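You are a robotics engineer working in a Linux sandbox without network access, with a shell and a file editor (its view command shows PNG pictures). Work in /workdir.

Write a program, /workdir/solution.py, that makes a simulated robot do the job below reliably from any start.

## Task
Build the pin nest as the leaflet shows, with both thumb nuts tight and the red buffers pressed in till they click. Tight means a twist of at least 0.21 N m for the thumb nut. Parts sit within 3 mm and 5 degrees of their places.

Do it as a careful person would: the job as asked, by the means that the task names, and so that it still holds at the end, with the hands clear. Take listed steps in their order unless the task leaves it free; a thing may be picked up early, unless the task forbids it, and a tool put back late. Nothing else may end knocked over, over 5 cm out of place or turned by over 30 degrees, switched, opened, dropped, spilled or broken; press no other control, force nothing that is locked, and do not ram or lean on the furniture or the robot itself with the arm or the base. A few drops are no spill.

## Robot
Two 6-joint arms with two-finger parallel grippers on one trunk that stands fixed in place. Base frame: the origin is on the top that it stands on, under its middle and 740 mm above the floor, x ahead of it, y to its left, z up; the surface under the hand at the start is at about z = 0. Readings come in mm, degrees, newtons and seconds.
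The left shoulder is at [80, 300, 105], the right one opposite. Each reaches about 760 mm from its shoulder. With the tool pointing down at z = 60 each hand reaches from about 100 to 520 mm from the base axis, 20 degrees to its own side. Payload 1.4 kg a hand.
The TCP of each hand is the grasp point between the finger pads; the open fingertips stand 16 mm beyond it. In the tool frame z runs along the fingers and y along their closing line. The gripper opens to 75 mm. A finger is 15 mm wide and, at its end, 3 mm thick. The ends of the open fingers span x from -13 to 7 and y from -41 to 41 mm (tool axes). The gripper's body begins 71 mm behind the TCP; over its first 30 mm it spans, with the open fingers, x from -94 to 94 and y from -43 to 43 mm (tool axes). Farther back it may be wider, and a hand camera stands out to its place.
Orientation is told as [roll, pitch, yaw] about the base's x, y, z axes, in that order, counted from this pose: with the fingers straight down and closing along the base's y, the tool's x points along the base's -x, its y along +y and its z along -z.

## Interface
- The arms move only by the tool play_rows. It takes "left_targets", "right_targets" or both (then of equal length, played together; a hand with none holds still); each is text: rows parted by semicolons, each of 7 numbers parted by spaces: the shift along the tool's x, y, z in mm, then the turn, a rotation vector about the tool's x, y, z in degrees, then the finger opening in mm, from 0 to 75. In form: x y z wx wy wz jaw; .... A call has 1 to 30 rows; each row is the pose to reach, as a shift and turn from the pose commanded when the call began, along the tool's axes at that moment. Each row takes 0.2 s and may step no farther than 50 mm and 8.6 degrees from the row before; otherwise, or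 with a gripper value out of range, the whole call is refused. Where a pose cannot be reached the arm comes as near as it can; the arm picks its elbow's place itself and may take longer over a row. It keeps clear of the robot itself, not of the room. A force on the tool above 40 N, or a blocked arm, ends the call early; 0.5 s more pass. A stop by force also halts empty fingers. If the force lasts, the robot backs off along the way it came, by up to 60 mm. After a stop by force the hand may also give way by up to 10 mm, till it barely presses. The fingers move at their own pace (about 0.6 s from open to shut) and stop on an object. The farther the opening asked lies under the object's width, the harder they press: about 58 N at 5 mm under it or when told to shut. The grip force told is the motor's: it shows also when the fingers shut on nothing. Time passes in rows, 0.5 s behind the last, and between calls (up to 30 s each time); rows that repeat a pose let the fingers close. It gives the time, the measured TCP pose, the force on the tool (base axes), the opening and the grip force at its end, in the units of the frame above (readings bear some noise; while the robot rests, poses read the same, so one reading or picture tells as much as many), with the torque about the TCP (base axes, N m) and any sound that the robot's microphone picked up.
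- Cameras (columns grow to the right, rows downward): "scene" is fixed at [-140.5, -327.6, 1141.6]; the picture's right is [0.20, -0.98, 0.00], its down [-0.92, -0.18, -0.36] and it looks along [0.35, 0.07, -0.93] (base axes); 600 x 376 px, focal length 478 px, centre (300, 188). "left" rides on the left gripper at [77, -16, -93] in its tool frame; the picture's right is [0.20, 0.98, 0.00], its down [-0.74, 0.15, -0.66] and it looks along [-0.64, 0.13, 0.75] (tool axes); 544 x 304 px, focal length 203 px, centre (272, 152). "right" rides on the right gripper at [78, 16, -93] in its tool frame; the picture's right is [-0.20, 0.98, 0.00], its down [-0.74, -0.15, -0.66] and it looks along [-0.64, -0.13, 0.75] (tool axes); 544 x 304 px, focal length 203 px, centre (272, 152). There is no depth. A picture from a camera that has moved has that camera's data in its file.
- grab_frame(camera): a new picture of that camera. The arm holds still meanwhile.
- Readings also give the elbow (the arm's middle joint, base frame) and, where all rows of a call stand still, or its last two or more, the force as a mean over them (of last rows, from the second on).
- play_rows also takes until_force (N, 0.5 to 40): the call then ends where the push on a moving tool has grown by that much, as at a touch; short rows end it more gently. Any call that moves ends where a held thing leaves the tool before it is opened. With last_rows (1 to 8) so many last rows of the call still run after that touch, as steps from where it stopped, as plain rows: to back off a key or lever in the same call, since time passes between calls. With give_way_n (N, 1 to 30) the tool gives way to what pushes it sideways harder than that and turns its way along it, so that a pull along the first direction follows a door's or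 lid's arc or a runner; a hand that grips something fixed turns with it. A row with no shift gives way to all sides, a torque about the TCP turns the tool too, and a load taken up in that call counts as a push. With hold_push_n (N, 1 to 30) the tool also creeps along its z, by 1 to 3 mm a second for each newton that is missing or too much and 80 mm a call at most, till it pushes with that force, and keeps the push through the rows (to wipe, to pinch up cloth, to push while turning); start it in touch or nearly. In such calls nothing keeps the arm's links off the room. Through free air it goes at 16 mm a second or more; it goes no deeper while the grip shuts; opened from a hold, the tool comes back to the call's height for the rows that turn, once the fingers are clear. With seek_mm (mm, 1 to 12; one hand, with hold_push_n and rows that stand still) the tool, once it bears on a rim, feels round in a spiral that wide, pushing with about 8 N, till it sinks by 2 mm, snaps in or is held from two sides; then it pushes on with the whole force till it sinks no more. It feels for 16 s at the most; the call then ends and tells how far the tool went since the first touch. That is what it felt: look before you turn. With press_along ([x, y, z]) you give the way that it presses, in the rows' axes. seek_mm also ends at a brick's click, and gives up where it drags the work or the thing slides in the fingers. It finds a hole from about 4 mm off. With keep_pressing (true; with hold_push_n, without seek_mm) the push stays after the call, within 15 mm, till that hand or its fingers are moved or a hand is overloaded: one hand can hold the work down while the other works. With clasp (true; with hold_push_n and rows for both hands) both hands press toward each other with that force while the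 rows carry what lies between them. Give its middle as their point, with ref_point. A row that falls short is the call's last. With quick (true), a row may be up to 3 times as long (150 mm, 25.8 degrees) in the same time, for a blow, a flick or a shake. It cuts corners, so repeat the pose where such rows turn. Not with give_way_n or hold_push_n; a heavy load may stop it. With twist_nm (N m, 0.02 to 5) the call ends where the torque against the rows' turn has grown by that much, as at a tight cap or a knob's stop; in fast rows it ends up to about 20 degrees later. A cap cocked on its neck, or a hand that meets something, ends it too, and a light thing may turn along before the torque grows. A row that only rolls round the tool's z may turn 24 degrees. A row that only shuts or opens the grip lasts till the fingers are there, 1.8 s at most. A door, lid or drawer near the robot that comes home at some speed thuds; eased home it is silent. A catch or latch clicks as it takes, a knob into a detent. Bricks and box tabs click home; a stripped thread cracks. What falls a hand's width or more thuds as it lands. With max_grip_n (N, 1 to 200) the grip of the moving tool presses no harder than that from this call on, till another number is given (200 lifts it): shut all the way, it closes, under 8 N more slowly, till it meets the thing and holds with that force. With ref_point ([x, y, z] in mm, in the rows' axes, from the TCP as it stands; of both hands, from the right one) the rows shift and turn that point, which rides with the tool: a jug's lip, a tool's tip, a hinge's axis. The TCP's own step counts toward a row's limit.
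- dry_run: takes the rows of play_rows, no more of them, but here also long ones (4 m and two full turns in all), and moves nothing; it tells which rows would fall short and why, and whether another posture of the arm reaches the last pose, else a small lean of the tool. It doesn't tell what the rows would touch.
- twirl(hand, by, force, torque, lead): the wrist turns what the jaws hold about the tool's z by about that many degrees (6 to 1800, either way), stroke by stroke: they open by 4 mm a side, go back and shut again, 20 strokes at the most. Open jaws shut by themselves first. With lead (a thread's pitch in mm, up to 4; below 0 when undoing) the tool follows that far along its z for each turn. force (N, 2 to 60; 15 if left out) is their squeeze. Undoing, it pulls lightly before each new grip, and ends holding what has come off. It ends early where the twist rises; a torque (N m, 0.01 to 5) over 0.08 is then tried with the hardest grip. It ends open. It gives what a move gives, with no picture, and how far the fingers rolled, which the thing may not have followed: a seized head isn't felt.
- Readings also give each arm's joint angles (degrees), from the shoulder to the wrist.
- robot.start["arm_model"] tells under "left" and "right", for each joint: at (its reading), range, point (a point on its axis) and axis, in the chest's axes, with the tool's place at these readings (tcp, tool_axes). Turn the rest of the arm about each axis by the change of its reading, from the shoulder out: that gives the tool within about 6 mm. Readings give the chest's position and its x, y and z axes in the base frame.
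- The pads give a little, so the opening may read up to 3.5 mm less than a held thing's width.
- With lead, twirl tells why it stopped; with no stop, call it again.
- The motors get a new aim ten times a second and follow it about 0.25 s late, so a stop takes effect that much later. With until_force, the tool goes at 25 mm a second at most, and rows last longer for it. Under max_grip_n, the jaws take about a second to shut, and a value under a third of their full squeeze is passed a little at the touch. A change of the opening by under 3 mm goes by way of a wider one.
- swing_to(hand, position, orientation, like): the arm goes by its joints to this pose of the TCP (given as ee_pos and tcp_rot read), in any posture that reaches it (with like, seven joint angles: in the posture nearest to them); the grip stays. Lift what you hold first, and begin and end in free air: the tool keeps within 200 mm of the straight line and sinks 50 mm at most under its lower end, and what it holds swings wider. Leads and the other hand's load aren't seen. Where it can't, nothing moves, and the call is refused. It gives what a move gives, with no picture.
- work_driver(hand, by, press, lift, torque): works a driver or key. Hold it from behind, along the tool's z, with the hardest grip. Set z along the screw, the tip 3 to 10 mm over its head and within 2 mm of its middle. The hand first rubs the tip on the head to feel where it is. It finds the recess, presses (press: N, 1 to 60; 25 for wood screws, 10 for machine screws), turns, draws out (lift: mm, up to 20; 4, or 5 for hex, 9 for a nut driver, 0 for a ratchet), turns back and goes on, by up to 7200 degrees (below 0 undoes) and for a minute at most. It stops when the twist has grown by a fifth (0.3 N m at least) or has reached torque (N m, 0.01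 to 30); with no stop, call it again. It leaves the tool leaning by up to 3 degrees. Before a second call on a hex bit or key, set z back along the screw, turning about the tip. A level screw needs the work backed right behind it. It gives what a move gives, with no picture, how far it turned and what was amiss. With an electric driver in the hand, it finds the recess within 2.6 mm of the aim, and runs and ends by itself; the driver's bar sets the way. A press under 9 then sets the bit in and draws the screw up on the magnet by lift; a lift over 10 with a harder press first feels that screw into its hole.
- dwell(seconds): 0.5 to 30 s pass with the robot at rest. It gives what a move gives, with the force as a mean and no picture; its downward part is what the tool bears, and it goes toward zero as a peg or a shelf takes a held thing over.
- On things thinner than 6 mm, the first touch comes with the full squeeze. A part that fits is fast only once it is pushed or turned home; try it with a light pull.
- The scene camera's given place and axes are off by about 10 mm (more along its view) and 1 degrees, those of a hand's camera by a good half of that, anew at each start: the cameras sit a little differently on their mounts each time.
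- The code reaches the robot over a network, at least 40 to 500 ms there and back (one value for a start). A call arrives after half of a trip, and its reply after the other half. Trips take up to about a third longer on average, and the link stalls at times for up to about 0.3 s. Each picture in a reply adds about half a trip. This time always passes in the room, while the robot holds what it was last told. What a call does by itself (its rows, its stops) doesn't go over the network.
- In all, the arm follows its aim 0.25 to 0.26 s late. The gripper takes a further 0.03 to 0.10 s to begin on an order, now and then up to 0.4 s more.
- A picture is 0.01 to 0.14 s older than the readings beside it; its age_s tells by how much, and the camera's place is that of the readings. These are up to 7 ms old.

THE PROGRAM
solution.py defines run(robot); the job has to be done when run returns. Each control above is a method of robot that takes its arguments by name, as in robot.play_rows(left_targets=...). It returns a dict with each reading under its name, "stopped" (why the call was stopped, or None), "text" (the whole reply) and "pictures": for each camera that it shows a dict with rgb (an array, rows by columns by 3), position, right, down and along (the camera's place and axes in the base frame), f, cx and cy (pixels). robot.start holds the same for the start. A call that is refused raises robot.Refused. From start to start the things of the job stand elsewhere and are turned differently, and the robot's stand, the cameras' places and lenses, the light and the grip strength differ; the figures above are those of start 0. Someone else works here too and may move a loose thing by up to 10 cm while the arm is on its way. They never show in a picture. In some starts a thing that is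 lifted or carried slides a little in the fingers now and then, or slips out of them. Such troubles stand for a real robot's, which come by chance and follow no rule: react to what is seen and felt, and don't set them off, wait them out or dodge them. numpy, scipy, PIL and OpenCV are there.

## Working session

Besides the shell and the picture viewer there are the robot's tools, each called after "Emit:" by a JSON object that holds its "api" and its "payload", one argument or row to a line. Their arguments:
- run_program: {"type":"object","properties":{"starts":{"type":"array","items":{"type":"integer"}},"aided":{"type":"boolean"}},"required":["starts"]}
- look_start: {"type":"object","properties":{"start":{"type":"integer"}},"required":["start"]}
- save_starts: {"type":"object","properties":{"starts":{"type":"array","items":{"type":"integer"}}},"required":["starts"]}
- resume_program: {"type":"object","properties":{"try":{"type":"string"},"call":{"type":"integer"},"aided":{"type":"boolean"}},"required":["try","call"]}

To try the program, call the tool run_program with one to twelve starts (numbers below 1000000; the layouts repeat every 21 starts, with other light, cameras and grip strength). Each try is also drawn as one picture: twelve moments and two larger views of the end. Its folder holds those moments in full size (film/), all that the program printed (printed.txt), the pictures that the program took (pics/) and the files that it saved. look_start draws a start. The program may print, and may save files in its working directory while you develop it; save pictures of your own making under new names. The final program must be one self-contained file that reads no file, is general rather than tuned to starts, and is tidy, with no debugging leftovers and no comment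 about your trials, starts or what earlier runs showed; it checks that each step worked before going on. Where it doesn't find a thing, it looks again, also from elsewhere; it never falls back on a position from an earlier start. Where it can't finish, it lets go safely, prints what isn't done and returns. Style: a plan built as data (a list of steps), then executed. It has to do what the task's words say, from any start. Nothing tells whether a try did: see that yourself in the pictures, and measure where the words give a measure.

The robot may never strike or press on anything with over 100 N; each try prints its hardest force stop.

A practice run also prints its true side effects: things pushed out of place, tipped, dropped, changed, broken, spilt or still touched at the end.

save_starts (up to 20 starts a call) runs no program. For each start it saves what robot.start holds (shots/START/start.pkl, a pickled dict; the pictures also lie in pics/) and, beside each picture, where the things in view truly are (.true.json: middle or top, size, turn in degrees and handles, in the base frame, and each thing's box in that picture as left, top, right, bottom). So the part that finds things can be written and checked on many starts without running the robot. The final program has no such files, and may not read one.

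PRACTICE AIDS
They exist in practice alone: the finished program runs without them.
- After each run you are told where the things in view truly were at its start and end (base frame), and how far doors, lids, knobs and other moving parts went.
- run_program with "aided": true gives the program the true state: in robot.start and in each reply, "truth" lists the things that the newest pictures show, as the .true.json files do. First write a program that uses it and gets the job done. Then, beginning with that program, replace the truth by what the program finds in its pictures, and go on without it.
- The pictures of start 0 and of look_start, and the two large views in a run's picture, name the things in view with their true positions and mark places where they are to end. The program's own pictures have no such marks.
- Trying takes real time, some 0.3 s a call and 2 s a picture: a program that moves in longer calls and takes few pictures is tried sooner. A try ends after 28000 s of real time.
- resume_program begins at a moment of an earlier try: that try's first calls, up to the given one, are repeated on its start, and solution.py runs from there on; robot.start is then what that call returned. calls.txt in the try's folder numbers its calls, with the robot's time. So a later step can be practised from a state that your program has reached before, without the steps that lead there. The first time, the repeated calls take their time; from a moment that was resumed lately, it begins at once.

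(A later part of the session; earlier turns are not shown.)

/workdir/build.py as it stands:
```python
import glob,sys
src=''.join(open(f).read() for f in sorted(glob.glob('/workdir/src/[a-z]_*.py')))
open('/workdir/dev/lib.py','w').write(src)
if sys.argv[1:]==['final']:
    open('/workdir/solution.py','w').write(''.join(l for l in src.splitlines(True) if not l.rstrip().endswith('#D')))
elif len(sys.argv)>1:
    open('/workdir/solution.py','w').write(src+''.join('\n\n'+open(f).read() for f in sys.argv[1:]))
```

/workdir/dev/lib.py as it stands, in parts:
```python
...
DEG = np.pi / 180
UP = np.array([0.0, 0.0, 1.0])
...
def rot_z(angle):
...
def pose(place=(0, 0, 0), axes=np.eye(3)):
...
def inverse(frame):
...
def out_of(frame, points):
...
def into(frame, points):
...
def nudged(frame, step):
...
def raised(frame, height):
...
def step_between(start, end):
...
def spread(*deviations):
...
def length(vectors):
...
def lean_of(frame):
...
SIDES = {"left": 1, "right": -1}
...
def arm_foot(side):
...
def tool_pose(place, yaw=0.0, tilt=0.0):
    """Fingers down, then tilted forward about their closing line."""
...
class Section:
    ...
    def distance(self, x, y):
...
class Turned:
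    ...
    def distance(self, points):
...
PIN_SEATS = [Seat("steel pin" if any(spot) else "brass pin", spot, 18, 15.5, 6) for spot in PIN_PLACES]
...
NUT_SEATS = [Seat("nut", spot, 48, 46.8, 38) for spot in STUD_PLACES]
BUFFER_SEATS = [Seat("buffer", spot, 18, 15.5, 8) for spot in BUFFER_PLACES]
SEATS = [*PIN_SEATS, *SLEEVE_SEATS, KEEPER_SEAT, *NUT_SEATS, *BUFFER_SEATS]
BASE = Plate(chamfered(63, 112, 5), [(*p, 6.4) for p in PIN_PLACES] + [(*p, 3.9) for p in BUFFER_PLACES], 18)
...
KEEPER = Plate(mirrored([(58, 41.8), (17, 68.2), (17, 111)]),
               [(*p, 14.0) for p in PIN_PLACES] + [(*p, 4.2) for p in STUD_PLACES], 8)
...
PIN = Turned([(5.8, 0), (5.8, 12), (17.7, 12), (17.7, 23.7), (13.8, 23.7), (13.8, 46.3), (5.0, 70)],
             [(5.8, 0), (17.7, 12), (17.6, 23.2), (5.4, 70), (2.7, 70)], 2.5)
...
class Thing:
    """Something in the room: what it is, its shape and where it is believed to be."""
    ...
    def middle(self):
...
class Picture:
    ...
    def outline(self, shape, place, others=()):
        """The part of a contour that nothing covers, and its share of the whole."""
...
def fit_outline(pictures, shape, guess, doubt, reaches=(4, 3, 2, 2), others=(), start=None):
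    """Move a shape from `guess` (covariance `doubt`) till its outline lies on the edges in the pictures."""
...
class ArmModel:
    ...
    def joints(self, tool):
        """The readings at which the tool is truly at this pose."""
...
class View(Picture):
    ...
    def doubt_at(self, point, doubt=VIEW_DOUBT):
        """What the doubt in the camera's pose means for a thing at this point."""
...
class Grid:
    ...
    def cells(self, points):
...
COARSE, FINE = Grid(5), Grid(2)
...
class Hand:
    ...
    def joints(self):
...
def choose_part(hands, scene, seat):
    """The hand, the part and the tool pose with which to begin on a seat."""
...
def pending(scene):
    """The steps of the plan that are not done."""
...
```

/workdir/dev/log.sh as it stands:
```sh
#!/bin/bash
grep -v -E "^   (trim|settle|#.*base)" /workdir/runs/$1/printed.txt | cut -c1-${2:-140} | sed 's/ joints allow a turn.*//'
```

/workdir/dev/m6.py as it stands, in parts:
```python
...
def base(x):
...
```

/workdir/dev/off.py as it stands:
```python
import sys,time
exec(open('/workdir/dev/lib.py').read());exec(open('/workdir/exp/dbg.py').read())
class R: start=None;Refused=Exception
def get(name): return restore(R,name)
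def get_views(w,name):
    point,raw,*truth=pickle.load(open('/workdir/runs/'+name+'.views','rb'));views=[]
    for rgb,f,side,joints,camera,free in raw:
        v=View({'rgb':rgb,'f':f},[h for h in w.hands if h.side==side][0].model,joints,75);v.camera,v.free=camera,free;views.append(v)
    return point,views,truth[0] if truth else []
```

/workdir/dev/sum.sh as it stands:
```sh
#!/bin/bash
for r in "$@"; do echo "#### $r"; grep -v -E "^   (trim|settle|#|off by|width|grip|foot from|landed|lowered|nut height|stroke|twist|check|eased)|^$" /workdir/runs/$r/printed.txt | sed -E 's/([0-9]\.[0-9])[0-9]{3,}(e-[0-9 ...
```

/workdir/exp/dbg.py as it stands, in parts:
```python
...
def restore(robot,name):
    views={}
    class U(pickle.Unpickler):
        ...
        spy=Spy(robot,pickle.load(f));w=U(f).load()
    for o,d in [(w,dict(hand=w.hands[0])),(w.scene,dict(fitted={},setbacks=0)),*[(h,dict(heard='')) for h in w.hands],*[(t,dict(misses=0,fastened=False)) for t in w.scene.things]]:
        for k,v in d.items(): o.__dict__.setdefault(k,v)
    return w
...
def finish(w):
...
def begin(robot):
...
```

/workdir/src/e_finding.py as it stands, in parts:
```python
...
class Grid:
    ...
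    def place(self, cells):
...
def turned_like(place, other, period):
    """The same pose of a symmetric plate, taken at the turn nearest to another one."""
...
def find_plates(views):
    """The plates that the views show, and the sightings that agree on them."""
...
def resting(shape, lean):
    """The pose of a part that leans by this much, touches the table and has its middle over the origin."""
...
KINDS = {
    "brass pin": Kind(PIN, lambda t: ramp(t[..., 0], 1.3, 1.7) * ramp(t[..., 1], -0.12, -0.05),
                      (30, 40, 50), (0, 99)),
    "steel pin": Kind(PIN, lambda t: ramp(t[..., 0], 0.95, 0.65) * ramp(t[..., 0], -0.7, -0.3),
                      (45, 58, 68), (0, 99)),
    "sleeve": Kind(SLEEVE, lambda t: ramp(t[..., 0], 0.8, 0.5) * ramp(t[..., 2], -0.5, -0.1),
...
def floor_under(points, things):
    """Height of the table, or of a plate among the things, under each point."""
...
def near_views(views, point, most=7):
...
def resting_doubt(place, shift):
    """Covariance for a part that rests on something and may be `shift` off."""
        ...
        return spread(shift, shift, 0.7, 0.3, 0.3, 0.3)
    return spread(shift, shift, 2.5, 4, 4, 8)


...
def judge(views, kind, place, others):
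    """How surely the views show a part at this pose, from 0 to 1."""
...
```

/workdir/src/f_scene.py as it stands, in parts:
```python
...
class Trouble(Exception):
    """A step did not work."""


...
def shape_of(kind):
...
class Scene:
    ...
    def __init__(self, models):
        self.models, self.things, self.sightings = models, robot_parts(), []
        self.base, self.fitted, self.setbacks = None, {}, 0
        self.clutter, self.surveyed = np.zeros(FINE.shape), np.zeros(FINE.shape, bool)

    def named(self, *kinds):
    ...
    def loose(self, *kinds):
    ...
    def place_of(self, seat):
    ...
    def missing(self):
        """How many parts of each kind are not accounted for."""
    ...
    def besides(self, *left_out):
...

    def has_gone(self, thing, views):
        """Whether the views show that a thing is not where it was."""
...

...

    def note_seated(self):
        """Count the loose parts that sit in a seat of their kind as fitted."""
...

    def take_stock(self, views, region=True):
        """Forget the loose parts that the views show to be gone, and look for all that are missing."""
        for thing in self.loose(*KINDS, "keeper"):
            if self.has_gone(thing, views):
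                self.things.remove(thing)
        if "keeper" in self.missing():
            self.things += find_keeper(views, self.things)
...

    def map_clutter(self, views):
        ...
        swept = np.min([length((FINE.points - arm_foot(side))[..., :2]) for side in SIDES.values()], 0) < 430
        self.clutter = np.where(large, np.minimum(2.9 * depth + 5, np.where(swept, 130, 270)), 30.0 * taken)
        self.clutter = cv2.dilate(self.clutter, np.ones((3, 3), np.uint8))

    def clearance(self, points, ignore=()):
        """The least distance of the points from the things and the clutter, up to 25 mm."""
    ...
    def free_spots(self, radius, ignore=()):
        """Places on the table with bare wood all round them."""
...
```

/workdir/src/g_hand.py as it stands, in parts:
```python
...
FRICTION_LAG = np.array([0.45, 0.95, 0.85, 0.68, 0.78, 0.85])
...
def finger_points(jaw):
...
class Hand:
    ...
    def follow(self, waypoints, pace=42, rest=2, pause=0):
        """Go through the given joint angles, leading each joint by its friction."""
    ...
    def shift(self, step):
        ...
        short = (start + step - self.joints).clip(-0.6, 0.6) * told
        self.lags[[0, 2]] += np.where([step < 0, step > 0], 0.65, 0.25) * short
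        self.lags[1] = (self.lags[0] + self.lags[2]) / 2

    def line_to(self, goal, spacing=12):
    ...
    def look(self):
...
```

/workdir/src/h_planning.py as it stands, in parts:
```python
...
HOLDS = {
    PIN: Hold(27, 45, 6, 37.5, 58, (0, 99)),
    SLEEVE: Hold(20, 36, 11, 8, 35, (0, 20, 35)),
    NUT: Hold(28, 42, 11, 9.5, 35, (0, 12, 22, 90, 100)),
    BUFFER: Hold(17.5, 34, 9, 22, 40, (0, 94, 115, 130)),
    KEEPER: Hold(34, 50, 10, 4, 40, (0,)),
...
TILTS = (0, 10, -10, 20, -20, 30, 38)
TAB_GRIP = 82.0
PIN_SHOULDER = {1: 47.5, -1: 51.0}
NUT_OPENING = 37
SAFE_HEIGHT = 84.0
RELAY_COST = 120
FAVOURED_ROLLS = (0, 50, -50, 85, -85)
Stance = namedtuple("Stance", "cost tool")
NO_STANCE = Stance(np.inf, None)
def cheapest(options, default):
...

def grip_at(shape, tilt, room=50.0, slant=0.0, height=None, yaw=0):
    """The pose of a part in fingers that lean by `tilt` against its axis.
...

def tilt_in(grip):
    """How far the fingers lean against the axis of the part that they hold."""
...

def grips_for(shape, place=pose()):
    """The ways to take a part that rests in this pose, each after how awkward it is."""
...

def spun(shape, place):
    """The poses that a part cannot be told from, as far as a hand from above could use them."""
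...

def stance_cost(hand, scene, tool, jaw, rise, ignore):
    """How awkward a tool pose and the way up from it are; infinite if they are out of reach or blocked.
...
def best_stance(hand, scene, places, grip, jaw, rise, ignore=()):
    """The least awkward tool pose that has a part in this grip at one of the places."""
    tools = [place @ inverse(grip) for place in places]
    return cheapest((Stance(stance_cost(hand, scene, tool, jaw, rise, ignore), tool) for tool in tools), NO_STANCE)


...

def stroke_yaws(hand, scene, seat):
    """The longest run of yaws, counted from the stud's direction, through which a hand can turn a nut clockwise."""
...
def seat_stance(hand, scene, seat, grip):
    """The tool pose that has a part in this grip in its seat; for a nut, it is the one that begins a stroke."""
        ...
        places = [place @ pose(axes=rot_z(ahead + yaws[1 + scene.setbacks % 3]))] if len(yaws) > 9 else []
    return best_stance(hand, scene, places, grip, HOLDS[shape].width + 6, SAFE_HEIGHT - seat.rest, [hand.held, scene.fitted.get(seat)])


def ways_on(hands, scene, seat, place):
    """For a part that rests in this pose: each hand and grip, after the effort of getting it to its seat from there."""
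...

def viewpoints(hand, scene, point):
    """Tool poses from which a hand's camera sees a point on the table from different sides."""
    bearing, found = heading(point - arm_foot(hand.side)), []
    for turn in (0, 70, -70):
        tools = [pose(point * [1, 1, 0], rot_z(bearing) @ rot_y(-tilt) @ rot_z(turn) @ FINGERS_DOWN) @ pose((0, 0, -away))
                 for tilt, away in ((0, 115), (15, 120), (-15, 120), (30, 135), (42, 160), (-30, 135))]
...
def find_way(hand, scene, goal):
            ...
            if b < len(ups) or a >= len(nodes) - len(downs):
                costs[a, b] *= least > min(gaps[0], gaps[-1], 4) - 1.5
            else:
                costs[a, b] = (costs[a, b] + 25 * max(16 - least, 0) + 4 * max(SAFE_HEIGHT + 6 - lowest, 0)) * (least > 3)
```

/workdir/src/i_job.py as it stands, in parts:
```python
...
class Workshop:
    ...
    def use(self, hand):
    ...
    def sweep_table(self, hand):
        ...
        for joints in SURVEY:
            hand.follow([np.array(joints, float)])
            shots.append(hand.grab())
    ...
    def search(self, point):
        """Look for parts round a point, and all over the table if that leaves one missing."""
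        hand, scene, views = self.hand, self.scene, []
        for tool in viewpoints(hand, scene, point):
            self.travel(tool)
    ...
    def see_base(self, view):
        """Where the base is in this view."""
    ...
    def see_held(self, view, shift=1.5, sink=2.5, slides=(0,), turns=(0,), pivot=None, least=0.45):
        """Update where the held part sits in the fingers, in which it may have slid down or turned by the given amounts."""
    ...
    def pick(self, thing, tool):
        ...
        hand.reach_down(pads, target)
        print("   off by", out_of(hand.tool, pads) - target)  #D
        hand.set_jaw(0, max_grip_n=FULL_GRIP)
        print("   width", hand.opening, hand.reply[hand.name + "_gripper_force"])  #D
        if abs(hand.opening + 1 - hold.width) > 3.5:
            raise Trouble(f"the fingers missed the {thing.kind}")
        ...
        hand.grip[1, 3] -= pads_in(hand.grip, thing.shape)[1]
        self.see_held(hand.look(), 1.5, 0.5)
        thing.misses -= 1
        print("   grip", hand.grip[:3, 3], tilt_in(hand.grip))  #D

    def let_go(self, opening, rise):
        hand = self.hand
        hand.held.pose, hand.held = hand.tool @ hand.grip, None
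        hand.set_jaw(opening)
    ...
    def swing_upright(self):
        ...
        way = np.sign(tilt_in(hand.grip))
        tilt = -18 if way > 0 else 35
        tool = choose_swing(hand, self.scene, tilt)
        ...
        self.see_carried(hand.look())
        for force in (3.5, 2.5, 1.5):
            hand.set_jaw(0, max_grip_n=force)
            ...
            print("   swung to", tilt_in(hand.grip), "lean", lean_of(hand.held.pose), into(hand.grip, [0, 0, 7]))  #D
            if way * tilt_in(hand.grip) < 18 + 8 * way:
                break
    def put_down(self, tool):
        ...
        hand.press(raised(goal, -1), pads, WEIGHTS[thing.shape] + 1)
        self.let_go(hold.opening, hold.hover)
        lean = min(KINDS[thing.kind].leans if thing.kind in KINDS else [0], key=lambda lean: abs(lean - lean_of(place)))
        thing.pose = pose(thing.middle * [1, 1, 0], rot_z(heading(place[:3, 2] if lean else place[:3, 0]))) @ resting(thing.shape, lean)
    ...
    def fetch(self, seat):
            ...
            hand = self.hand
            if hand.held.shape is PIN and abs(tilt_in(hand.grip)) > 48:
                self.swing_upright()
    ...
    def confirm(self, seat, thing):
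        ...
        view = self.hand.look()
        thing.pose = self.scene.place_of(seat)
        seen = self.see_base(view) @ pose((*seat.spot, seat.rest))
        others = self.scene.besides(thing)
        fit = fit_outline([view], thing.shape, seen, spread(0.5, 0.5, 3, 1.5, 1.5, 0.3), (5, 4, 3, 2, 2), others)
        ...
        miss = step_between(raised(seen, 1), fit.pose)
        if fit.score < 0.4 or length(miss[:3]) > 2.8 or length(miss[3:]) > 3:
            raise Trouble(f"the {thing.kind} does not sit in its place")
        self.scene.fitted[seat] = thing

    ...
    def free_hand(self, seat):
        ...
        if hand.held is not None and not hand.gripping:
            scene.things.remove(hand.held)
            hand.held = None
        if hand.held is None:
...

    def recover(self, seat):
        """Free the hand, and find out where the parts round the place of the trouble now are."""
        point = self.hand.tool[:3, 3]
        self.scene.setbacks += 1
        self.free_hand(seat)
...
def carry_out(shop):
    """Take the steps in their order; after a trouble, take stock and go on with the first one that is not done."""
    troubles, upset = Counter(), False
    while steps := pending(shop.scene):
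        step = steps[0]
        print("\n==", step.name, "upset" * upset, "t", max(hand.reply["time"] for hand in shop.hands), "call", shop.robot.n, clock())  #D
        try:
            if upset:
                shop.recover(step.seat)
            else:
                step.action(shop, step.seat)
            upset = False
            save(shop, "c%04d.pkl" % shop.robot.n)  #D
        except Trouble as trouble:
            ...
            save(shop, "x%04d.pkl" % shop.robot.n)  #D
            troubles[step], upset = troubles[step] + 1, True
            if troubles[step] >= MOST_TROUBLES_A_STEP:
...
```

```bash
cd /workdir && dev/log.sh 030_start16 120 | sed -n '/== steel pin 5/,/relay/p' | sed -E 's/([0-9]\.[0-9]{2})[0-9]{3,}/\1/g'; dev/sum.sh 030_start25 | grep -v -E "truth|searched" | sed -n 2,36p | cut -c1-120
```

```text
== steel pin 5 in its hole  t 510.6 call 295 real 750
   chose 178.00 left [442.87 186.39  15.58] lean 98.31 tilt 110.31
   #72 part score 0.75 seen 1.00 moved [ 0.98  0.81 -0.38 -0.06  0.95 -0.39]
   #73 part score 0.65 seen 1.00 moved [-0.19 -2.16  0.23 -0.03 -0.02  0.03]
   off by [-5.31  0.13  2.29]
   width 26.8 54.0
   #74 held score 0.69 seen 0.81 moved [ 0.26  0.19 -0.36  0.04 -1.1  -0.02]
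   grip [39.92 -0.12 -5.25] 106.26
   #75 held score 0.59 seen 0.79 moved [ 0.32  0.78  0.75 -2.45  0.52  0.23]
   eased to 7.9
   #76 held score 0.65 seen 0.81 moved [-0.61 -1.48 -1.21  3.38 -0.86 -0.53]
   swung to 105.29 lean 124.60 [ 0.36 -0.15 41.75]
   eased to 5.9
   #77 held score 0.66 seen 0.83 moved [-0.35 -3.18 -7.5   8.73 -1.45  0.61]
   swung to 96.44 lean 114.88 [-1.36 -0.44 40.94]
   eased to 5.5
   #78 held score 0.62 seen 0.83 moved [-0.46 -2.07 -6.26  7.14 -1.34 -0.17]
   swung to 89.17 lean 107.59 [-2.78 -0.46 40.91]
   relay 99 77.08 [162.27   1.87  24.42]
base [ 309. -100.    9.] 0; keeper [ 374. -353.   20.] 0; holder [282. 161.   9.] 0; stud [ 309. -195.   33.] 0; stud [3
== brass pin in the middle hole  t 92.9 call 52 real 176
   chose 22.4 left [451.13  85.35  35.15] lean 0.1 tilt 20.0
== steel pin 1 in its hole  t 164.1 call 78 real 276
   chose 16.8 right [ 173.63 -115.07   36.68] lean 0.3 tilt -3.5
== steel pin 2 in its hole  t 204.2 call 99 real 351
   chose 18.6 right [122.72 -35.18  36.89] lean 0.1 tilt 9.9
== steel pin 3 in its hole  t 245.6 call 123 real 425
   chose 25.3 right [104.76 121.57  36.7 ] lean 0.1 tilt 10.0
== steel pin 4 in its hole  t 286.3 call 144 real 487
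   chose 28.8 right [425.54 -75.22  35.08] lean 0.2 tilt 10.0
steel pin 4 in its hole: stopped in row 8 (right hand): the held thing left the tool; the commanded pose is now the meas
== steel pin 4 in its hole upset t 307.4 call 156 real 515
== steel pin 4 in its hole  t 324.5 call 167 real 536
   chose 32.7 right [145.15 205.76  35.82] lean 0.1 tilt 20.0
== steel pin 5 in its hole  t 370.6 call 193 real 600
   chose 85.5 right [426.07 -15.08  15.78] lean 99.1 tilt -99.1
steel pin 5 in its hole: stopped in row 8 (right hand): the held thing left the tool; the commanded pose is now the meas
== steel pin 5 in its hole upset t 389.3 call 204 real 619
== steel pin 5 in its hole  t 408.3 call 215 real 637
   chose 174.6 left [421.11 226.92  15.23] lean 98.8 tilt 98.8
   swung to 40.2 lean 57.8 [ 0.78 -0.26 48.02]
   swung to 39.2 lean 57.1 [ 0.92 -0.2  47.96]
   swung to 34.4 lean 52.2 [ 0.98 -0.21 47.68]
== steel pin 6 in its hole  t 485.8 call 258 real 712
steel pin 6 in its hole: no steel pin is in sight and in reach
== steel pin 6 in its hole upset t 485.8 call 258 real 712
== steel pin 6 in its hole  t 502.7 call 269 real 727
steel pin 6 in its hole: no steel pin is in sight and in reach
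== steel pin 6 in its hole upset t 502.7 call 269 real 727
== steel pin 6 in its hole  t 520.7 call 280 real 742
steel pin 6 in its hole: no steel pin is in sight and in reach
== steel pin 6 in its hole upset t 520.7 call 280 real 742
== steel pin 6 in its hole  t 538.6 call 291 real 755
steel pin 6 in its hole: no steel pin is in sight and in reach
```

```bash
cd /workdir && sed -n '/== steel pin 5/,/width/p' runs/030_start16/printed.txt | cut -c1-120 | head -12; cat > dev/t5.py <<'E'
exec(open('/workdir/dev/off.py').read())
w=get('030_start16/c0295.pkl');h,t,tool=choose_part(w.hands,w.scene,PIN_SEATS[5]);print(h.model.joints(tool),h.lags,tool)
E
python3 dev/t5.py; grep -h "off by" runs/030*/printed.txt | tr -d '\n' | sed 's/   off by//g'
```

```text
== steel pin 5 in its hole  t 510.6 call 295 real 750
   chose 178.00637943591616 left [442.87 186.39  15.58] lean 98.31152835924442 tilt 110.31152835924442
   #72 part score 0.75 seen 1.00 moved [ 0.98  0.81 -0.38 -0.06  0.95 -0.39]
   settle [-4.94  4.18 -7.97] [ 0.05  0.27  1.39 -0.43  0.84 -0.79]
   settle [-4.42  3.4  -5.56] [ 0.05  0.27  0.84  0.1   0.84 -0.08]
   settle [-2.7   3.4  -5.04] [-0.14  0.27  0.73 -0.14  0.5  -0.08]
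   #73 part score 0.65 seen 1.00 moved [-0.19 -2.16  0.23 -0.03 -0.02  0.03]
   trim [-0.27 -0.27] [-3.92 -0.26 -2.6   0.36]
   trim [0.73 1.86] [-3.87 -0.24 -2.21  0.51]
   off by [-5.31  0.13  2.29]
   width 26.8 54.0
   chose 178.00637943591616 left [442.87 186.39  15.58] lean 98.31152835924442 tilt 110.31152835924442
[14.55 34.08 83.7  54.32 93.49 15.45] [[-2.28 -0.41 -0.43 -3.92 -2.91 -0.17]
 [-1.27  1.47  1.08 -2.09 -1.69  0.8 ]
 [-0.26  3.35  2.59 -0.26 -0.47  1.77]] [[ -0.98  -0.06   0.21 453.97]
 [ -0.06   1.     0.01 187.04]
 [ -0.21  -0.    -0.98  19.64]
 [  0.     0.     0.     1.  ]]
 [ 0.15 -0.45  0.23] [-0.42 -1.31 -0.74] [-0.89 -0.16 -0.94] [ 1.02  0.1  -0.67] [-0.66 -0.98  5.37] [-0.37  0.55 -1.14] [ 0.46 -0.34 -0.85] [-5.31  0.13  2.29] [-0.09 -0.59 -0.91] [ 0.78 -0.42  1.32] [-0.37  0.76  0.01] [-0.76 -0.08  0.11] [-0.07 -0.59 -1.03] [ 0.82 -0.19  0.13] [-0.19 -0.79  0.66] [-0.57 -0.75 -1.39] [-0.8  -0.27  0.51]
```

```bash
cd /workdir && cp -r src dev/src_032 && python3 - <<'E'
import re
def sub(f,a,b,n=1):
    s=open(f).read();assert s.count(a)>=1,(f,a);assert n!=1 or s.count(a)==1,(f,a,s.count(a));open(f,'w').write(s.replace(a,b))
G,H,F,I,E_='src/g_hand.py','src/h_planning.py','src/f_scene.py','src/i_job.py','src/e_finding.py'
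# ---- hand
sub(G,'''        self.lags[[0, 2]] += np.where([step < 0, step > 0], 0.65, 0.25) * short
        self.lags[1] = (self.lags[0] + self.lags[2]) / 2
''','''        usual = np.array([-FRICTION_LAG, FRICTION_LAG])
        learnt = self.lags[[0, 2]] + np.where([step < 0, step > 0], 0.65, 0.25) * short
        self.lags[[0, 2]] = learnt.clip(usual - 0.6, usual + 0.6)
        self.lags[1] = (self.lags[0] + self.lags[2]) / 2
''')
# ---- planning
s=open(H).read()
a=s.index('def grip_at(');b=s.index('def tilt_in(')
s=s[:a]+'''def grip_at(shape, tilt, height=None, yaw=0):
    """The pose of a part in fingers that lean by `tilt` against its axis."""
    hold = HOLDS[shape]
    pads = tool_pose((0, TAB_GRIP * (shape is KEEPER), height or hold.height), yaw, tilt)
    return inverse(pads @ pose((0, 0, -hold.depth)))


def backed_off(shape, tool, floor=0.0):
    """A tool pose drawn back along the fingers till their open ends clear the floor, as far as they still hold the part."""
    hold = HOLDS[shape]
    lowest = out_of(tool, finger_points(hold.opening))[:, 2].min()
    return tool @ pose((0, 0, -np.clip((floor + 2.5 - lowest) / max(-tool[2, 2], 0.5), 0, 14.5 - hold.depth)))


'''+s[b:]
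a=s.index('def grips_for(');b=s.index('def spun(')
s=s[:a]+'''def grips_for(shape, lean=0.0):
    """The ways to take a part that leans by this much, each after how awkward it is."""
    ways = (1, -1)
    if shape is KEEPER:
        return [(abs(tilt), grip_at(shape, tilt, yaw=90 * way)) for tilt in TILTS for way in ways]
    if lean < 25:
        return [(abs(tilt) / 2, grip_at(shape, tilt)) for tilt in TILTS]
    if shape is PIN:
        return [(52 - 7 * way + abs(slant) / 2, grip_at(shape, way * (lean - slant), PIN_SHOULDER[way]))
                for slant in (0, 12, -12, 24, -24, 36, -36, 48) for way in ways]
    return [(200 - 4 * slant, grip_at(shape, way * (lean - slant))) for slant in (42, 38, 32, 20, 0, -20, -35) for way in ways]


'''+s[b:]
a=s.index('def stance_cost(');b=s.index('def stroke_yaws(')
s=s[:a]+'''def cramped(side, tool):
    """Whether the hand or its camera is so near to the foot of an arm that the robot may keep it from going there."""
    points = out_of(tool, [(-25, 0, -42), (80, -16 * side, -100)])
    across = np.min([length((points - arm_foot(one))[:, :2]) for one in SIDES.values()], 0)
    return np.any(np.hypot(across, np.maximum(points[:, 2] - 78, 0)) < (157, 108))


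def stance_cost(hand, scene, tool, jaw, rise, ignore):
    """How awkward a tool pose and the way up from it are; infinite if they are out of reach or blocked.

    After each setback another roll of the wrist is favoured, so that the same thing is not tried twice.
    """
    if tool[2, 2] > -0.5 or length(tool[:3, 3] - arm_foot(hand.side)) > 680:
        return np.inf
    path = [hand.model.joints(raised(tool, height)) for height in (0, rise)]
    room = min(map(joint_room, path))
    if room < 3:
        return np.inf
    points = hand.points(path[0], jaw)
    if points[:, 2].min() < 0:
        return np.inf
    gap = scene.clearance(np.vstack([points + height * UP for height in np.arange(0, rise + 1, 12)]), ignore)
    if gap < 0.3:
        return np.inf
    sway, roll = path[0][4] - 90, path[0][5] - FAVOURED_ROLLS[scene.setbacks % len(FAVOURED_ROLLS)]
    posture = (roll / 40) ** 2 + (sway / 15) ** 2 + 200 * tool[2, 1] ** 2 + 150 * cramped(hand.side, tool)
    return 60 / min(gap, 15) + 40 / min(room, 20) + posture


def best_stance(hand, scene, tools, jaw, rise, ignore):
    return cheapest((Stance(stance_cost(hand, scene, tool, jaw, rise, ignore), tool) for tool in tools), NO_STANCE)


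def taking_stance(hand, scene, thing, place, grip):
    """The least awkward tool pose that takes a part in this grip; in a tight spot a finger may come down close by it."""
    hold, floor = HOLDS[thing.shape], floor_under(out_of(place, [thing.shape.height / 2 * UP]), scene.besides(thing))[0]
    tools = [way @ inverse(grip) for way in spun(thing.shape, place)]
    stances = []
    for aside in (0, 5, -5, 9, -9)[:5 if 25 < lean_of(place) < 155 else 3]:
        if 12 * abs(aside) < cheapest(stances, NO_STANCE).cost:
            shifted = [backed_off(thing.shape, tool @ pose((0, aside, 0)), floor) for tool in tools]
            cost, tool = best_stance(hand, scene, shifted, hold.opening, hold.hover, [thing])
            stances.append(Stance(cost + 12 * abs(aside), tool))
    return cheapest(stances, NO_STANCE)


'''+s[b:]
s=s.replace('''    return best_stance(hand, scene, places, grip, HOLDS[shape].width + 6, SAFE_HEIGHT - seat.rest, [hand.held, scene.fitted.get(seat)])
''','''    tools = [place @ inverse(grip) for place in places]
    return best_stance(hand, scene, tools, HOLDS[shape].width + 6, SAFE_HEIGHT - seat.rest, [hand.held, scene.fitted.get(seat)])
''')
a=s.index('def ways_on(');b=s.index('def viewpoints(')
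s=s[:a]+'''def ways_on(hands, scene, seat, lean):
    """For a part that leans by this much: each hand and grip, after the effort of getting it to its seat from there."""
    shape, ways = shape_of(seat.kind), []
    for hand in hands:
        swung = seat_stance(hand, scene, seat, grip_at(shape, 20)) if shape is PIN and lean > 25 else None
        for effort, grip in grips_for(shape, lean):
            onward = swung or seat_stance(hand, scene, seat, inverse(backed_off(shape, inverse(grip))))
            ways.append((effort + min(onward.cost, RELAY_COST), hand, grip))
    return sorted(ways, key=lambda way: way[0])


def choose_part(hands, scene, seat):
    """The hand, the part and the tool pose with which to begin on a seat; parts that lie on the base come first."""
    best = (np.inf, None, None, None)
    parts, ways = scene.loose(seat.kind), cache(lambda lean: ways_on(hands, scene, seat, lean))
    for thing in sorted(parts, key=lambda thing: lean_of(thing.pose)):
        off_base = BASE.footprint.distance(*into(scene.base.pose, thing.middle)[:2]) > 5
        for effort, hand, grip in ways(5 * round(lean_of(thing.pose) / 5)):
            effort += 25 * thing.misses + 300 * off_base
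            if effort + 6 < best[0]:
                stance = taking_stance(hand, scene, thing, thing.pose, grip)
                best = min(best, (effort + stance.cost, hand, thing, stance.tool), key=lambda option: option[0])
    if best[0] == np.inf:
        raise Trouble(f"no {seat.kind} is in sight and in reach", parts[0].middle if parts else scene.last_seen.get(seat.kind))
    print("   chose", best[0] - 300, best[1].name, best[2].middle, "lean", lean_of(best[2].pose), "tilt", tilt_in(inverse(best[3]) @ best[2].pose), "spin", best[3][2, 1] / DEG)  #D
    return best[1:]


def choose_relay(hand, hands, scene, seat):
    """The tool pose that puts the held part down where it is best taken up again for its seat."""
    thing, tilt = hand.held, tilt_in(hand.grip)
    shape, hold = thing.shape, HOLDS[thing.shape]
    spots = scene.free_spots(shape.reach + 10 if shape is KEEPER else 45, [thing])
    for lean in (lean for lean in hold.leans if abs(abs(tilt) - lean) < 58):
        rest, options = resting(shape, lean * np.sign(tilt)), []
        for effort, taker, grip in ways_on(hands, scene, seat, 0 if lean < 45 else 92)[:3]:
            def detour(spot):
                stretch = sum((length(spot - arm_foot(one.side)) - 320) ** 2 for one in (hand, taker))
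                return stretch / 800 + length(spot - hand.tool[:3, 3]) / 25
            for spot in sorted(spots, key=detour)[:45:3]:
                tools = [pose(spot, rot_z(yaw)) @ rest @ inverse(hand.grip) for yaw in range(0, 360, 20)]
                giving = best_stance(hand, scene, [raised(tool, 1.5) for tool in tools], hold.width + 9, hold.hover, [thing])
                if giving.tool is not None:
                    taking = taking_stance(taker, scene, thing, giving.tool @ hand.grip if lean > 45 else pose(spot), grip)
                    options.append((effort + detour(spot) + giving.cost + min(taking.cost, RELAY_COST), raised(giving.tool, -1.5)))
        if options:
            print("   relay", lean, cheapest(options, None)[0], cheapest(options, None)[1][:3, 3])  #D
            return cheapest(options, None)[1]
    raise Trouble(f"there is no room to put the {thing.kind} down")


def choose_swing(hand, scene, tilt):
    """A tool pose low over bare table, fingers down, from which the hand can also lean by `tilt`."""
    here = hand.tool[:3, 3]
    spots = scene.free_spots(45, [hand.held])
    for spot in sorted(spots, key=lambda spot: length(spot - here) + 2 * abs(length(spot - arm_foot(hand.side)) - 300)):
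        def cost(yaw):
            return sum(stance_cost(hand, scene, tool_pose(spot + 68 * UP, yaw, one), 30, 20, [hand.held]) for one in (0, tilt))
        effort, yaw = cheapest([(cost(yaw), yaw) for yaw in range(0, 360, 20)], (np.inf, 0))
        if effort < 50:
            return tool_pose(spot + 68 * UP, yaw)
    raise Trouble("there is no room to swing the pin upright")


'''+s[b:]
s=s.replace("    for turn in (0, 70, -70):\n","    for turn in np.array([0, 70, -70]) + 20 * (scene.setbacks % 3 - 1):\n")
s=s.replace("PIN_SHOULDER = {1: 47.5, -1: 51.0}","PIN_SHOULDER = {1: 48.3, -1: 51.5}")
s=s.replace('''                costs[a, b] = (costs[a, b] + 25 * max(16 - least, 0) + 4 * max(SAFE_HEIGHT + 6 - lowest, 0)) * (least > 3)''',
'''                costs[a, b] += 25 * max(16 - least, 0) + 300 * max(4 - least, 0) + 4 * max(SAFE_HEIGHT + 6 - lowest, 0)
                costs[a, b] *= least > min(gaps[0], gaps[-1], 4) - 3''')
s=s.replace('''                costs[a, b] *= least > min(gaps[0], gaps[-1], 4) - 1.5
''','''                costs[a, b] += 300 * max(min(gaps[0], gaps[-1], 4) - 1.5 - least, 0)
''')
s=s.replace('''                costs[a, b] *= least > min(gaps[0], gaps[-1], 4) - 3''','''            costs[a, b] *= least > min(gaps[0], gaps[-1], 2) - 4''')
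open(H,'w').write(s)
# ---- scene
sub(F,'''    """A step did not work."""
''','''    """A step did not work; `place` tells where to look, if that is not at the hand."""

    def __init__(self, text, place=None):
        super().__init__(text)
        self.place = place
''')
sub(F,"self.base, self.fitted, self.setbacks = None, {}, 0","self.base, self.fitted, self.last_seen, self.setbacks = None, {}, {}, 0")
s=open(F).read()
a=s.index('    def has_gone(');b=s.index('    def note_seated(')
s=s[:a]+'''    def forget(self, thing):
        self.things.remove(thing)
        self.fitted = {seat: other for seat, other in self.fitted.items() if other is not thing}
        self.last_seen[thing.kind] = thing.middle

    def seen_again(self, thing, views):
        """The pose in which the views show a known thing, or None if they show that it has gone."""
        chosen, others = near_views(views, thing.place), self.besides(thing)
        chosen = [view for view in chosen if view.outline(thing.shape, thing.pose, others)[3] > 0.45]
        if len(chosen) < 2:
            return thing.pose
        fit = fit_outline(chosen, thing.shape, thing.pose, resting_doubt(thing.pose, 3), others=others)
        if thing.kind in KINDS:
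            sureness = judge(chosen, KINDS[thing.kind], fit.pose, others)
        else:
            sureness = max(fit_outline([view], thing.shape, fit.pose, view.doubt_at(thing.place), (3, 2, 2), others).score
                           for view in chosen)
        print("   check", thing.kind, thing.middle, len(chosen), "%.2f" % sureness, step_between(thing.pose, fit.pose)[:3])  #D
        moved = length(step_between(thing.pose, fit.pose)[:2]) > 6
        return None if sureness < 0.45 + 0.15 * moved else fit.pose if moved else thing.pose

    def follow_base(self, views):
        """If the base has been pushed, take note of that for all that is on it."""
        found = None if self.seen_again(self.base, views) is self.base.pose else find_plates(views)[0].get("base")
        if found and length(found.place - self.base.place) < 130:
            move = turned_like(found.pose, self.base.pose, 180) @ inverse(self.base.pose)
            for thing in (self.base, *self.named("stud"), *self.fitted.values()):
                thing.pose = move @ thing.pose

    def find_in_seats(self, views):
        """Look for missing parts in the holes and on the studs, where they may have fallen."""
        for seat, name in itertools.product(SEATS, KINDS):
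            if name in self.missing() and shape_of(name) is shape_of(seat.kind) and seat not in self.fitted:
                places = [raised(self.place_of(seat), height) for height in np.arange(0, seat.caught - seat.rest + 1, 2.5)]
                scores = [judge(near_views(views, place[:3, 3]), KINDS[name], place, self.things) for place in places]
                if max(scores) > 0.6:
                    self.things.append(Thing(name, shape_of(name), places[np.argmax(scores)]))

'''+s[b:]
s=s.replace('''        """Forget the loose parts that the views show to be gone, and look for all that are missing."""
        for thing in self.loose(*KINDS, "keeper"):
            if self.has_gone(thing, views):
                self.things.remove(thing)
''','''        """Check the parts that may have moved, forget those that have gone, and look for all that are missing."""
        for thing in self.loose(*KINDS, "keeper") + [self.fitted[seat] for seat in NUT_SEATS + BUFFER_SEATS if seat in self.fitted]:
            if (place := thing.pose if thing.fastened else self.seen_again(thing, views)) is None:
                self.forget(thing)
            else:
                thing.pose = place
''')
s=s.replace("np.minimum(2.9 * depth + 5, np.where(swept, 130, 270))","np.clip(2.9 * depth - 18, 0, np.where(swept, 130, 270))")
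open(F,'w').write(s)
sub(E_,"return spread(shift, shift, 2.5, 4, 4, 8)","return spread(shift, shift, 1.2, 2, 2, 8)")
# ---- job
sub(I,'''        print("   off by", out_of(hand.tool, pads) - target)  #D
''','''        print("   off by", out_of(hand.tool, pads) - target)  #D
        if length(out_of(hand.tool, pads) - target) > 3.5:
            raise Trouble(f"the hand does not get to the {thing.kind}")
''')
sub(I,'''        self.see_held(hand.look(), 1.5, 0.5)
        thing.misses -= 1
''','''        try:
            self.see_held(hand.look(), 1.5, 0.5)
        except Trouble:
            hand.held = None
            raise
        thing.misses -= 1
''')
sub(I,"tilt = -18 if way > 0 else 35","tilt = -40 * way")
sub(I,"for force in (3.5, 2.5, 1.5):","for force in (2, 1, 1):")
sub(I,"if way * tilt_in(hand.grip) < 18 + 8 * way:","if way * tilt_in(hand.grip) < 20 + 8 * way:")
sub(I,"if hand.held.shape is PIN and abs(tilt_in(hand.grip)) > 48:","if hand.held.shape is PIN and abs(tilt_in(hand.grip)) > 48 and out_of(hand.grip, PIN_SHOULDER[1] * UP)[2] < 12:")
sub(I,'''        self.let_go(hold.opening, hold.hover)
        lean =''','''        self.let_go(hold.width + 9, hold.hover)
        lean =''')
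sub(I,'''        thing.pose = self.scene.place_of(seat)
        seen = self.see_base(view) @ pose((*seat.spot, seat.rest))
''','''        thing.pose = self.scene.place_of(seat)
        seen = self.see_base(view) @ pose((*seat.spot, seat.rest))
''')
sub(I,'''        if fit.score < 0.4 or length(miss[:3]) > 2.8 or length(miss[3:]) > 3:
            raise''','''        if fit.score < 0.4 or length(miss[:3]) > 2.8 or length(miss[3:]) > 3:
            thing.pose = nudged(thing.pose, miss * (fit.score > 0.4))
            raise''')
sub(I,'''            scene.things.remove(hand.held)
            hand.held = None''','''            hand.held.pose = hand.tool @ hand.grip
            scene.forget(hand.held)
            hand.held = None''')
sub(I,'''    def recover(self, seat):
        """Free the hand, and find out where the parts round the place of the trouble now are."""
        point = self.hand.tool[:3, 3]
''','''    def recover(self, seat, trouble):
        """Free the hand, and find out where the parts round the place of the trouble now are."""
        point = self.hand.tool[:3, 3] if trouble.place is None else trouble.place
''')
sub(I,'''        hand, scene, views = self.hand, self.scene, []
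        for tool in''','''        scene, views = self.scene, []
        hand = max(self.hands, key=lambda one: len(viewpoints(one, scene, point)) + 0.5 * (one is self.hand))
        self.use(hand)
        for tool in''')
sub(I,"troubles, upset = Counter(), False","troubles, upset = Counter(), None")
sub(I,'"upset" * upset','"upset" * bool(upset)')
sub(I,"shop.recover(step.seat)","shop.recover(step.seat, upset)")
sub(I,"            upset = False\n","            upset = None\n")
sub(I,"troubles[step] + 1, True","troubles[step] + 1, trouble")
sub(I,"hand.follow([np.array(joints, float)])","hand.follow([np.array(joints, float) - [9 * (self.scene.setbacks % 3), 0, 0, 0, 0, 0]])")
sub('exp/dbg.py',"dict(fitted={},setbacks=0)","dict(fitted={},setbacks=0,last_seen={})")
E
python3 build.py; cat dev/p2.py
```

```text
exec(open('/workdir/dev/off.py').read())
for name in sys.argv[1:]:
  w=get(name);sc=w.scene;print('####',name)
  for step in PLAN:
    if step.fastens or step.seat in sc.fitted: continue
    t0=time.time();seat=step.seat;print('==',step.name)
    try:
      for k in range(4):
        hand,thing,tool=choose_part(w.hands,sc,seat);hand.held=thing;hand.grip=inverse(tool)@thing.pose;hand.reading=hand.model.joints(tool);hand.play*=0
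        if thing.shape is PIN and abs(tilt_in(hand.grip))>48:
            print('   swing',choose_swing(hand,sc,-18 if tilt_in(hand.grip)>0 else 35)[:3,3]);hand.grip=grip_at(PIN,10,height=47)
        st=seat_stance(hand,sc,seat,hand.grip)
        if st.tool is not None: break
        thing.pose=choose_relay(hand,w.hands,sc,seat)@hand.grip;hand.held=None
      print('   seat',round(st.cost,1),'time %.1f'%(time.time()-t0))
    except Trouble as e: print('TROUBLE',e)
    thing.pose=sc.place_of(seat);sc.fitted[seat]=thing;hand.held=None
```

```bash
cd /workdir && cat > dev/mc.py <<'E'
exec(open('/workdir/dev/off.py').read())
import contextlib
kind,lean,N=sys.argv[1],float(sys.argv[2]),int(sys.argv[3]);shape=shape_of(kind)
w=get('030_start25/x0258.pkl');sc=w.scene
lab=cv2.connectedComponents(np.uint8(sc.clutter>0))[1];large=np.isin(lab,lab[sc.clutter>40]);sc.clutter=np.where(large,(sc.clutter-23).clip(0),sc.clutter)
for t in sc.loose(kind): sc.things.remove(t)
seat=[s for s in SEATS if s.kind==kind and s not in sc.fitted][0]
rng=np.random.default_rng(0);im=cv2.applyColorMap(np.uint8(sc.clutter.clip(0,255)),cv2.COLORMAP_BONE);im[sc.clutter==0]=255
for o in sc.things: im[o.distance(FINE.points+o.middle[2]*UP*(o.shape.height<100)+UP)<0]=(150,200,150)
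res=Counter();t0=time.time()
while sum(res.values())<N:
    p=pose((rng.uniform(40,500),rng.uniform(-520,450),0),rot_z(rng.uniform(0,360)))@resting(shape,lean)
    if sc.clearance(out_of(p,shape.skin)+.1*UP)<0: continue
    t=Thing(kind,shape,p);sc.things.append(t)
    try:
        with contextlib.redirect_stdout(io.StringIO()): h,_,tool=choose_part(w.hands,sc,seat)
        g=inverse(tool)@p;d=out_of(g,(PIN_SHOULDER[1] if shape is PIN else HOLDS[shape].height)*UP)[2]
        k='cramped' if cramped(h.side,tool) else 'shallow' if d>12 and shape is PIN else 'ok'
    except Trouble: k='none'
    sc.things.remove(t);res[k]+=1
    a,b=[tuple(int(v) for v in FINE.cells(out_of(p,z*UP))[::-1]) for z in (0,shape.height)]
    cv2.arrowedLine(im,a,b,{'ok':(0,140,0),'none':(0,0,255),'shallow':(255,0,0),'cramped':(255,0,255)}[k],1 if k=='ok' else 2)
print(res,(time.time()-t0)/N);cv2.imwrite('/workdir/v/mc_%s.png'%kind[:3],im[::-1,::-1][40:360,180:780])
E
(python3 dev/mc.py "steel pin" 99 300 & python3 dev/mc.py sleeve 90 100; wait); python3 dev/mont.py 1.4 1 v/mc_ste.png v/mc_sle.png
```

```text
Counter({'ok': 87, 'cramped': 10, 'none': 3}) 0.533676016330719
Counter({'ok': 240, 'shallow': 40, 'cramped': 14, 'none': 6}) 0.39928505579630535
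```

View /workdir/v/a.png

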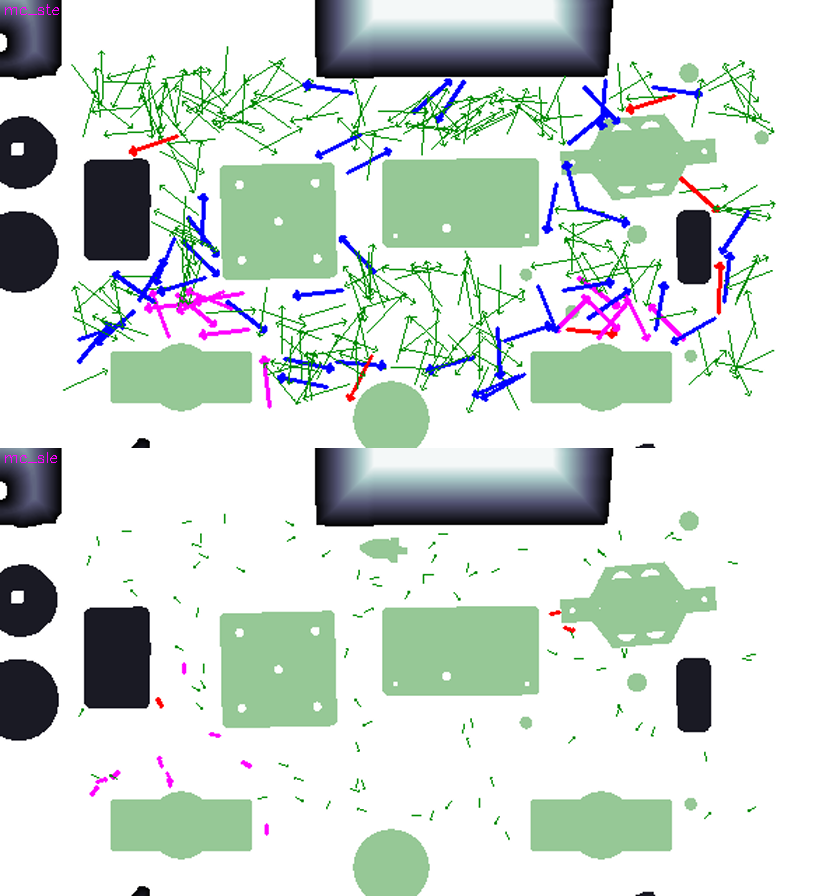

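```bash
cd /workdir && sed -i 's/150 \* cramped/400 * cramped/' src/h_planning.py && cat > exp/e15.py <<'E'
def run(robot):
    if robot.start['time']<1: return finish(begin(robot))
    w=restore(robot,'024_start1/s10.pkl');w.hand=w.hands[1];w.scene.note_seated();print([s.name for s in pending(w.scene)],[h.joints for h in w.hands]);finish(w)
E
python3 build.py exp/dbg.py exp/e15.py; python3 - <<'E'
exec(open('/workdir/dev/off.py').read())
w=get('024_start1/s10.pkl');w.scene.note_seated();print([s.name for s in pending(w.scene)],[h.joints for h in w.hands],w.robot.n)
E
```

```text
['thumb nut 1 on its stud', 'thumb nut 1 tight', 'thumb nut 2 on its stud', 'thumb nut 2 tight', 'buffer 1 in its hole', 'buffer 1 clicked home', 'buffer 2 in its hole', 'buffer 2 clicked home'] [array([-19.95, -13.3 ,  98.26,  75.52,  90.2 ,   0.07]), array([ 55.7 ,  40.  ,  54.69,  85.24,  89.89, -36.92])] 426
```

Emit:
{"api": "resume_program", "payload": {
  "try": "024_start1",
  "call": 426,
  "aided": true
}}

```text
start 1: the program ran to its end; ended at 1145 s after 235 calls; force stops 0; side effects: none; picture: runs/033_start1/film.png
truly, at the start (base frame, mm): brass datum pin middle [438.0, 91.0, 35.0], turned 149.0 degrees; steel nest pin middle [118.0, 458.0, 16.0], turned 77.0 degrees; steel nest pin middle [386.0, 397.0, 35.0], turned 125.0 degrees; steel nest pin middle [283.0, 511.0, 16.0], turned 134.0 degrees; steel nest pin middle [513.0, 461.0, 35.0], turned -92.0 degrees; steel nest pin middle [419.0, 221.0, 35.0], turned -15.0 degrees; steel nest pin middle [422.0, 161.0, 35.0], turned -87.0 degrees; keeper plate middle [400.0, -147.0, 20.0], turned -83.0 degrees; spacer sleeve middle [200.0, 93.0, 6.0], turned -18.0 degrees; spacer sleeve middle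 [231.0, -85.0, 6.0], turned -160.0 degrees; thumb nut middle [228.0, -347.0, 8.0], turned -68.0 degrees; push-in buffer middle [86.0, -96.0, 15.0], turned 108.0 degrees; thumb nut middle [196.0, 149.0, 8.0], turned 92.0 degrees; push-in buffer middle [464.0, 30.0, 15.0], turned -109.0 degrees; plate rest middle [400.0, -147.0, 8.0], turned -83.0 degrees; buffer holder middle [245.0, -235.0, 8.0], turned -90.0 degrees
truly, at the end (base frame, mm): brass datum pin middle [310.0, 100.0, 41.0], turned 119.0 degrees; steel nest pin middle [310.0, 58.0, 41.0], turned -152.0 degrees; steel nest pin middle [310.0, 141.0, 41.0], turned 19.0 degrees; steel nest pin middle [274.0, 79.0, 41.0], turned 50.0 degrees; steel nest pin middle [274.0, 121.0, 41.0], turned -167.0 degrees; steel nest pin middle [346.0, 121.0, 41.0], turned -1.0 degrees; steel nest pin middle [346.0, 79.0, 41.0], turned -133.0 degrees; keeper plate middle [310.0, 100.0, 34.0], turned -90.0 degrees; spacer sleeve middle [310.0, 5.0, 24.0], turned 88.0 degrees; spacer sleeve middle [310.0, 195.0, 24.0], turned -145.0 degrees; thumb nut middle [310.0, 195.0, 46.0], turned 152.0 degrees; push-in buffer middle [263.0, 6.0, 23.0], turned 123.0 degrees; thumb nut middle [310.0, 5.0, 45.0], turned 160.0 degrees; push-in buffer middle [263.0, 194.0, 23.0], turned -108.0 degrees; pin holder middle [243.0, 369.0, 9.0], turned -101.0 degrees; white light module middle [300.0, 565.0, 15.0], turned -90.0 degrees
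.07 -0.17  0.26]
   foot from entry [ -1.68   0.11 -10.11] [ 1.04 -2.08]

== buffer 1 clicked home  t 1094.3 call 623 real 883
   #68 base score 0.75 seen 0.36 moved [-0.11  1.65  0.32 -0.07 -0.16  0.28]
   lowered [-0.64 -0.47 -1.91] [1.4, -2.1, 13.4]  snap
   #69 base score 0.83 seen 0.41 moved [-0.5  -0.54 -0.28 -0.1   0.19  0.49]
   #70 seated score 0.84 seen 0.93 moved [-0.43  0.13 -0.91 -0.26 -0.68  0.  ]

== buffer 2 in its hole  t 1100.8 call 629 real 903
   chose 38.98443722830194 left [461.98  29.57  14.34] lean 0.15091979492004656 tilt 20.0 spin 0.03735119939920361
   #71 part score 0.67 seen 1.00 moved [-1.47 -2.3   0.65 -0.02 -0.06 -0.01]
   settle [ 3.51 -1.71  5.42] [-0.11  0.02 -1.16  0.38 -0.04  0.13]
   settle [ 1.3  -0.36  1.58] [-0.08  0.02 -0.36  0.11 -0.04  0.13]
   #72 part score 0.66 seen 1.00 moved [ 1.02  1.57  0.04  0.   -0.01  0.03]
   trim [-0.46  0.74] [-0.35  0.65 -0.78  0.45]
   trim [-0.26  0.34] [-0.55  0.58 -0.7   0.67]
   off by [ 0.4   0.27 -0.11]
   width 16.4 56.5
   #73 held score 0.65 seen 0.58 moved [ 1.01  0.6   0.04  0.14 -1.43 -0.07]
   grip [ 6.73  0.2  29.09] 18.788511384013475
   #74 held score 0.62 seen 0.59 moved [-1.04  0.51  0.27  0.22  2.99 -0.03]
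   #75 base score 0.70 seen 0.29 moved [ 1.13 -0.11 -0.91 -0.52  0.14  0.45]
   foot from entry [-1.16  0.62 68.98] [ 2.19 -0.02]
   settle [ 1.13 -2.49  3.16] [ 0.24 -0.38 -0.39  0.21  0.01  0.76]
   settle [-0.35  0.93 -1.96] [-0.19  0.79 -0.21  0.19 -0.06 -0.08]
   #76 held score 0.64 seen 0.54 moved [-1.12 -0.64 -0.02 -0.22  2.34  0.08]
   #77 base score 0.84 seen 0.28 moved [-1.   -0.16 -0.36 -0.17  0.04  0.03]
   foot from entry [ 0.88 -1.54  5.5 ] [1.68 0.55]
   trim [-0.11  0.24] [-0.79  0.59 -0.65  0.79]
   trim [-0.2 -0.2] [-0.79  0.59 -0.71  0.64]
   trim [0.23 0.39] [-0.64  0.65 -0.46  0.74]
   trim [0.01 0.19] [-0.63  0.68 -0.41  0.86]
   HEARD snap call 650
   landed [ -0.82   1.44 -10.11]
   #78 held score 0.64 seen 0.54 moved [ 0.45  0.01  0.15 -0.06 -1.22 -0.04]
   #79 base score 0.78 seen 0.20 moved [-2.54 -0.67  0.94  0.12  0.2  -0.31]
   foot from entry [  0.7    1.96 -12.78] [ 3.7  -2.01]

== buffer 2 clicked home  t 1133.8 call 651 real 954
   #80 base score 0.76 seen 0.20 moved [-2.1  -0.47  0.64  0.13  0.16 -0.29]
   lowered [-1.21  0.61 -3.28] [2.9, 1.0, 11.7]  snap
   #81 base score 0.69 seen 0.27 moved [-0.09 -1.12 -0.65  0.07  0.14 -0.3 ]
   #82 seated score 0.82 seen 0.63 moved [-0.19  0.42 -1.24 -0.74 -0.04 -0.  ]
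LEFT [] real 978
```

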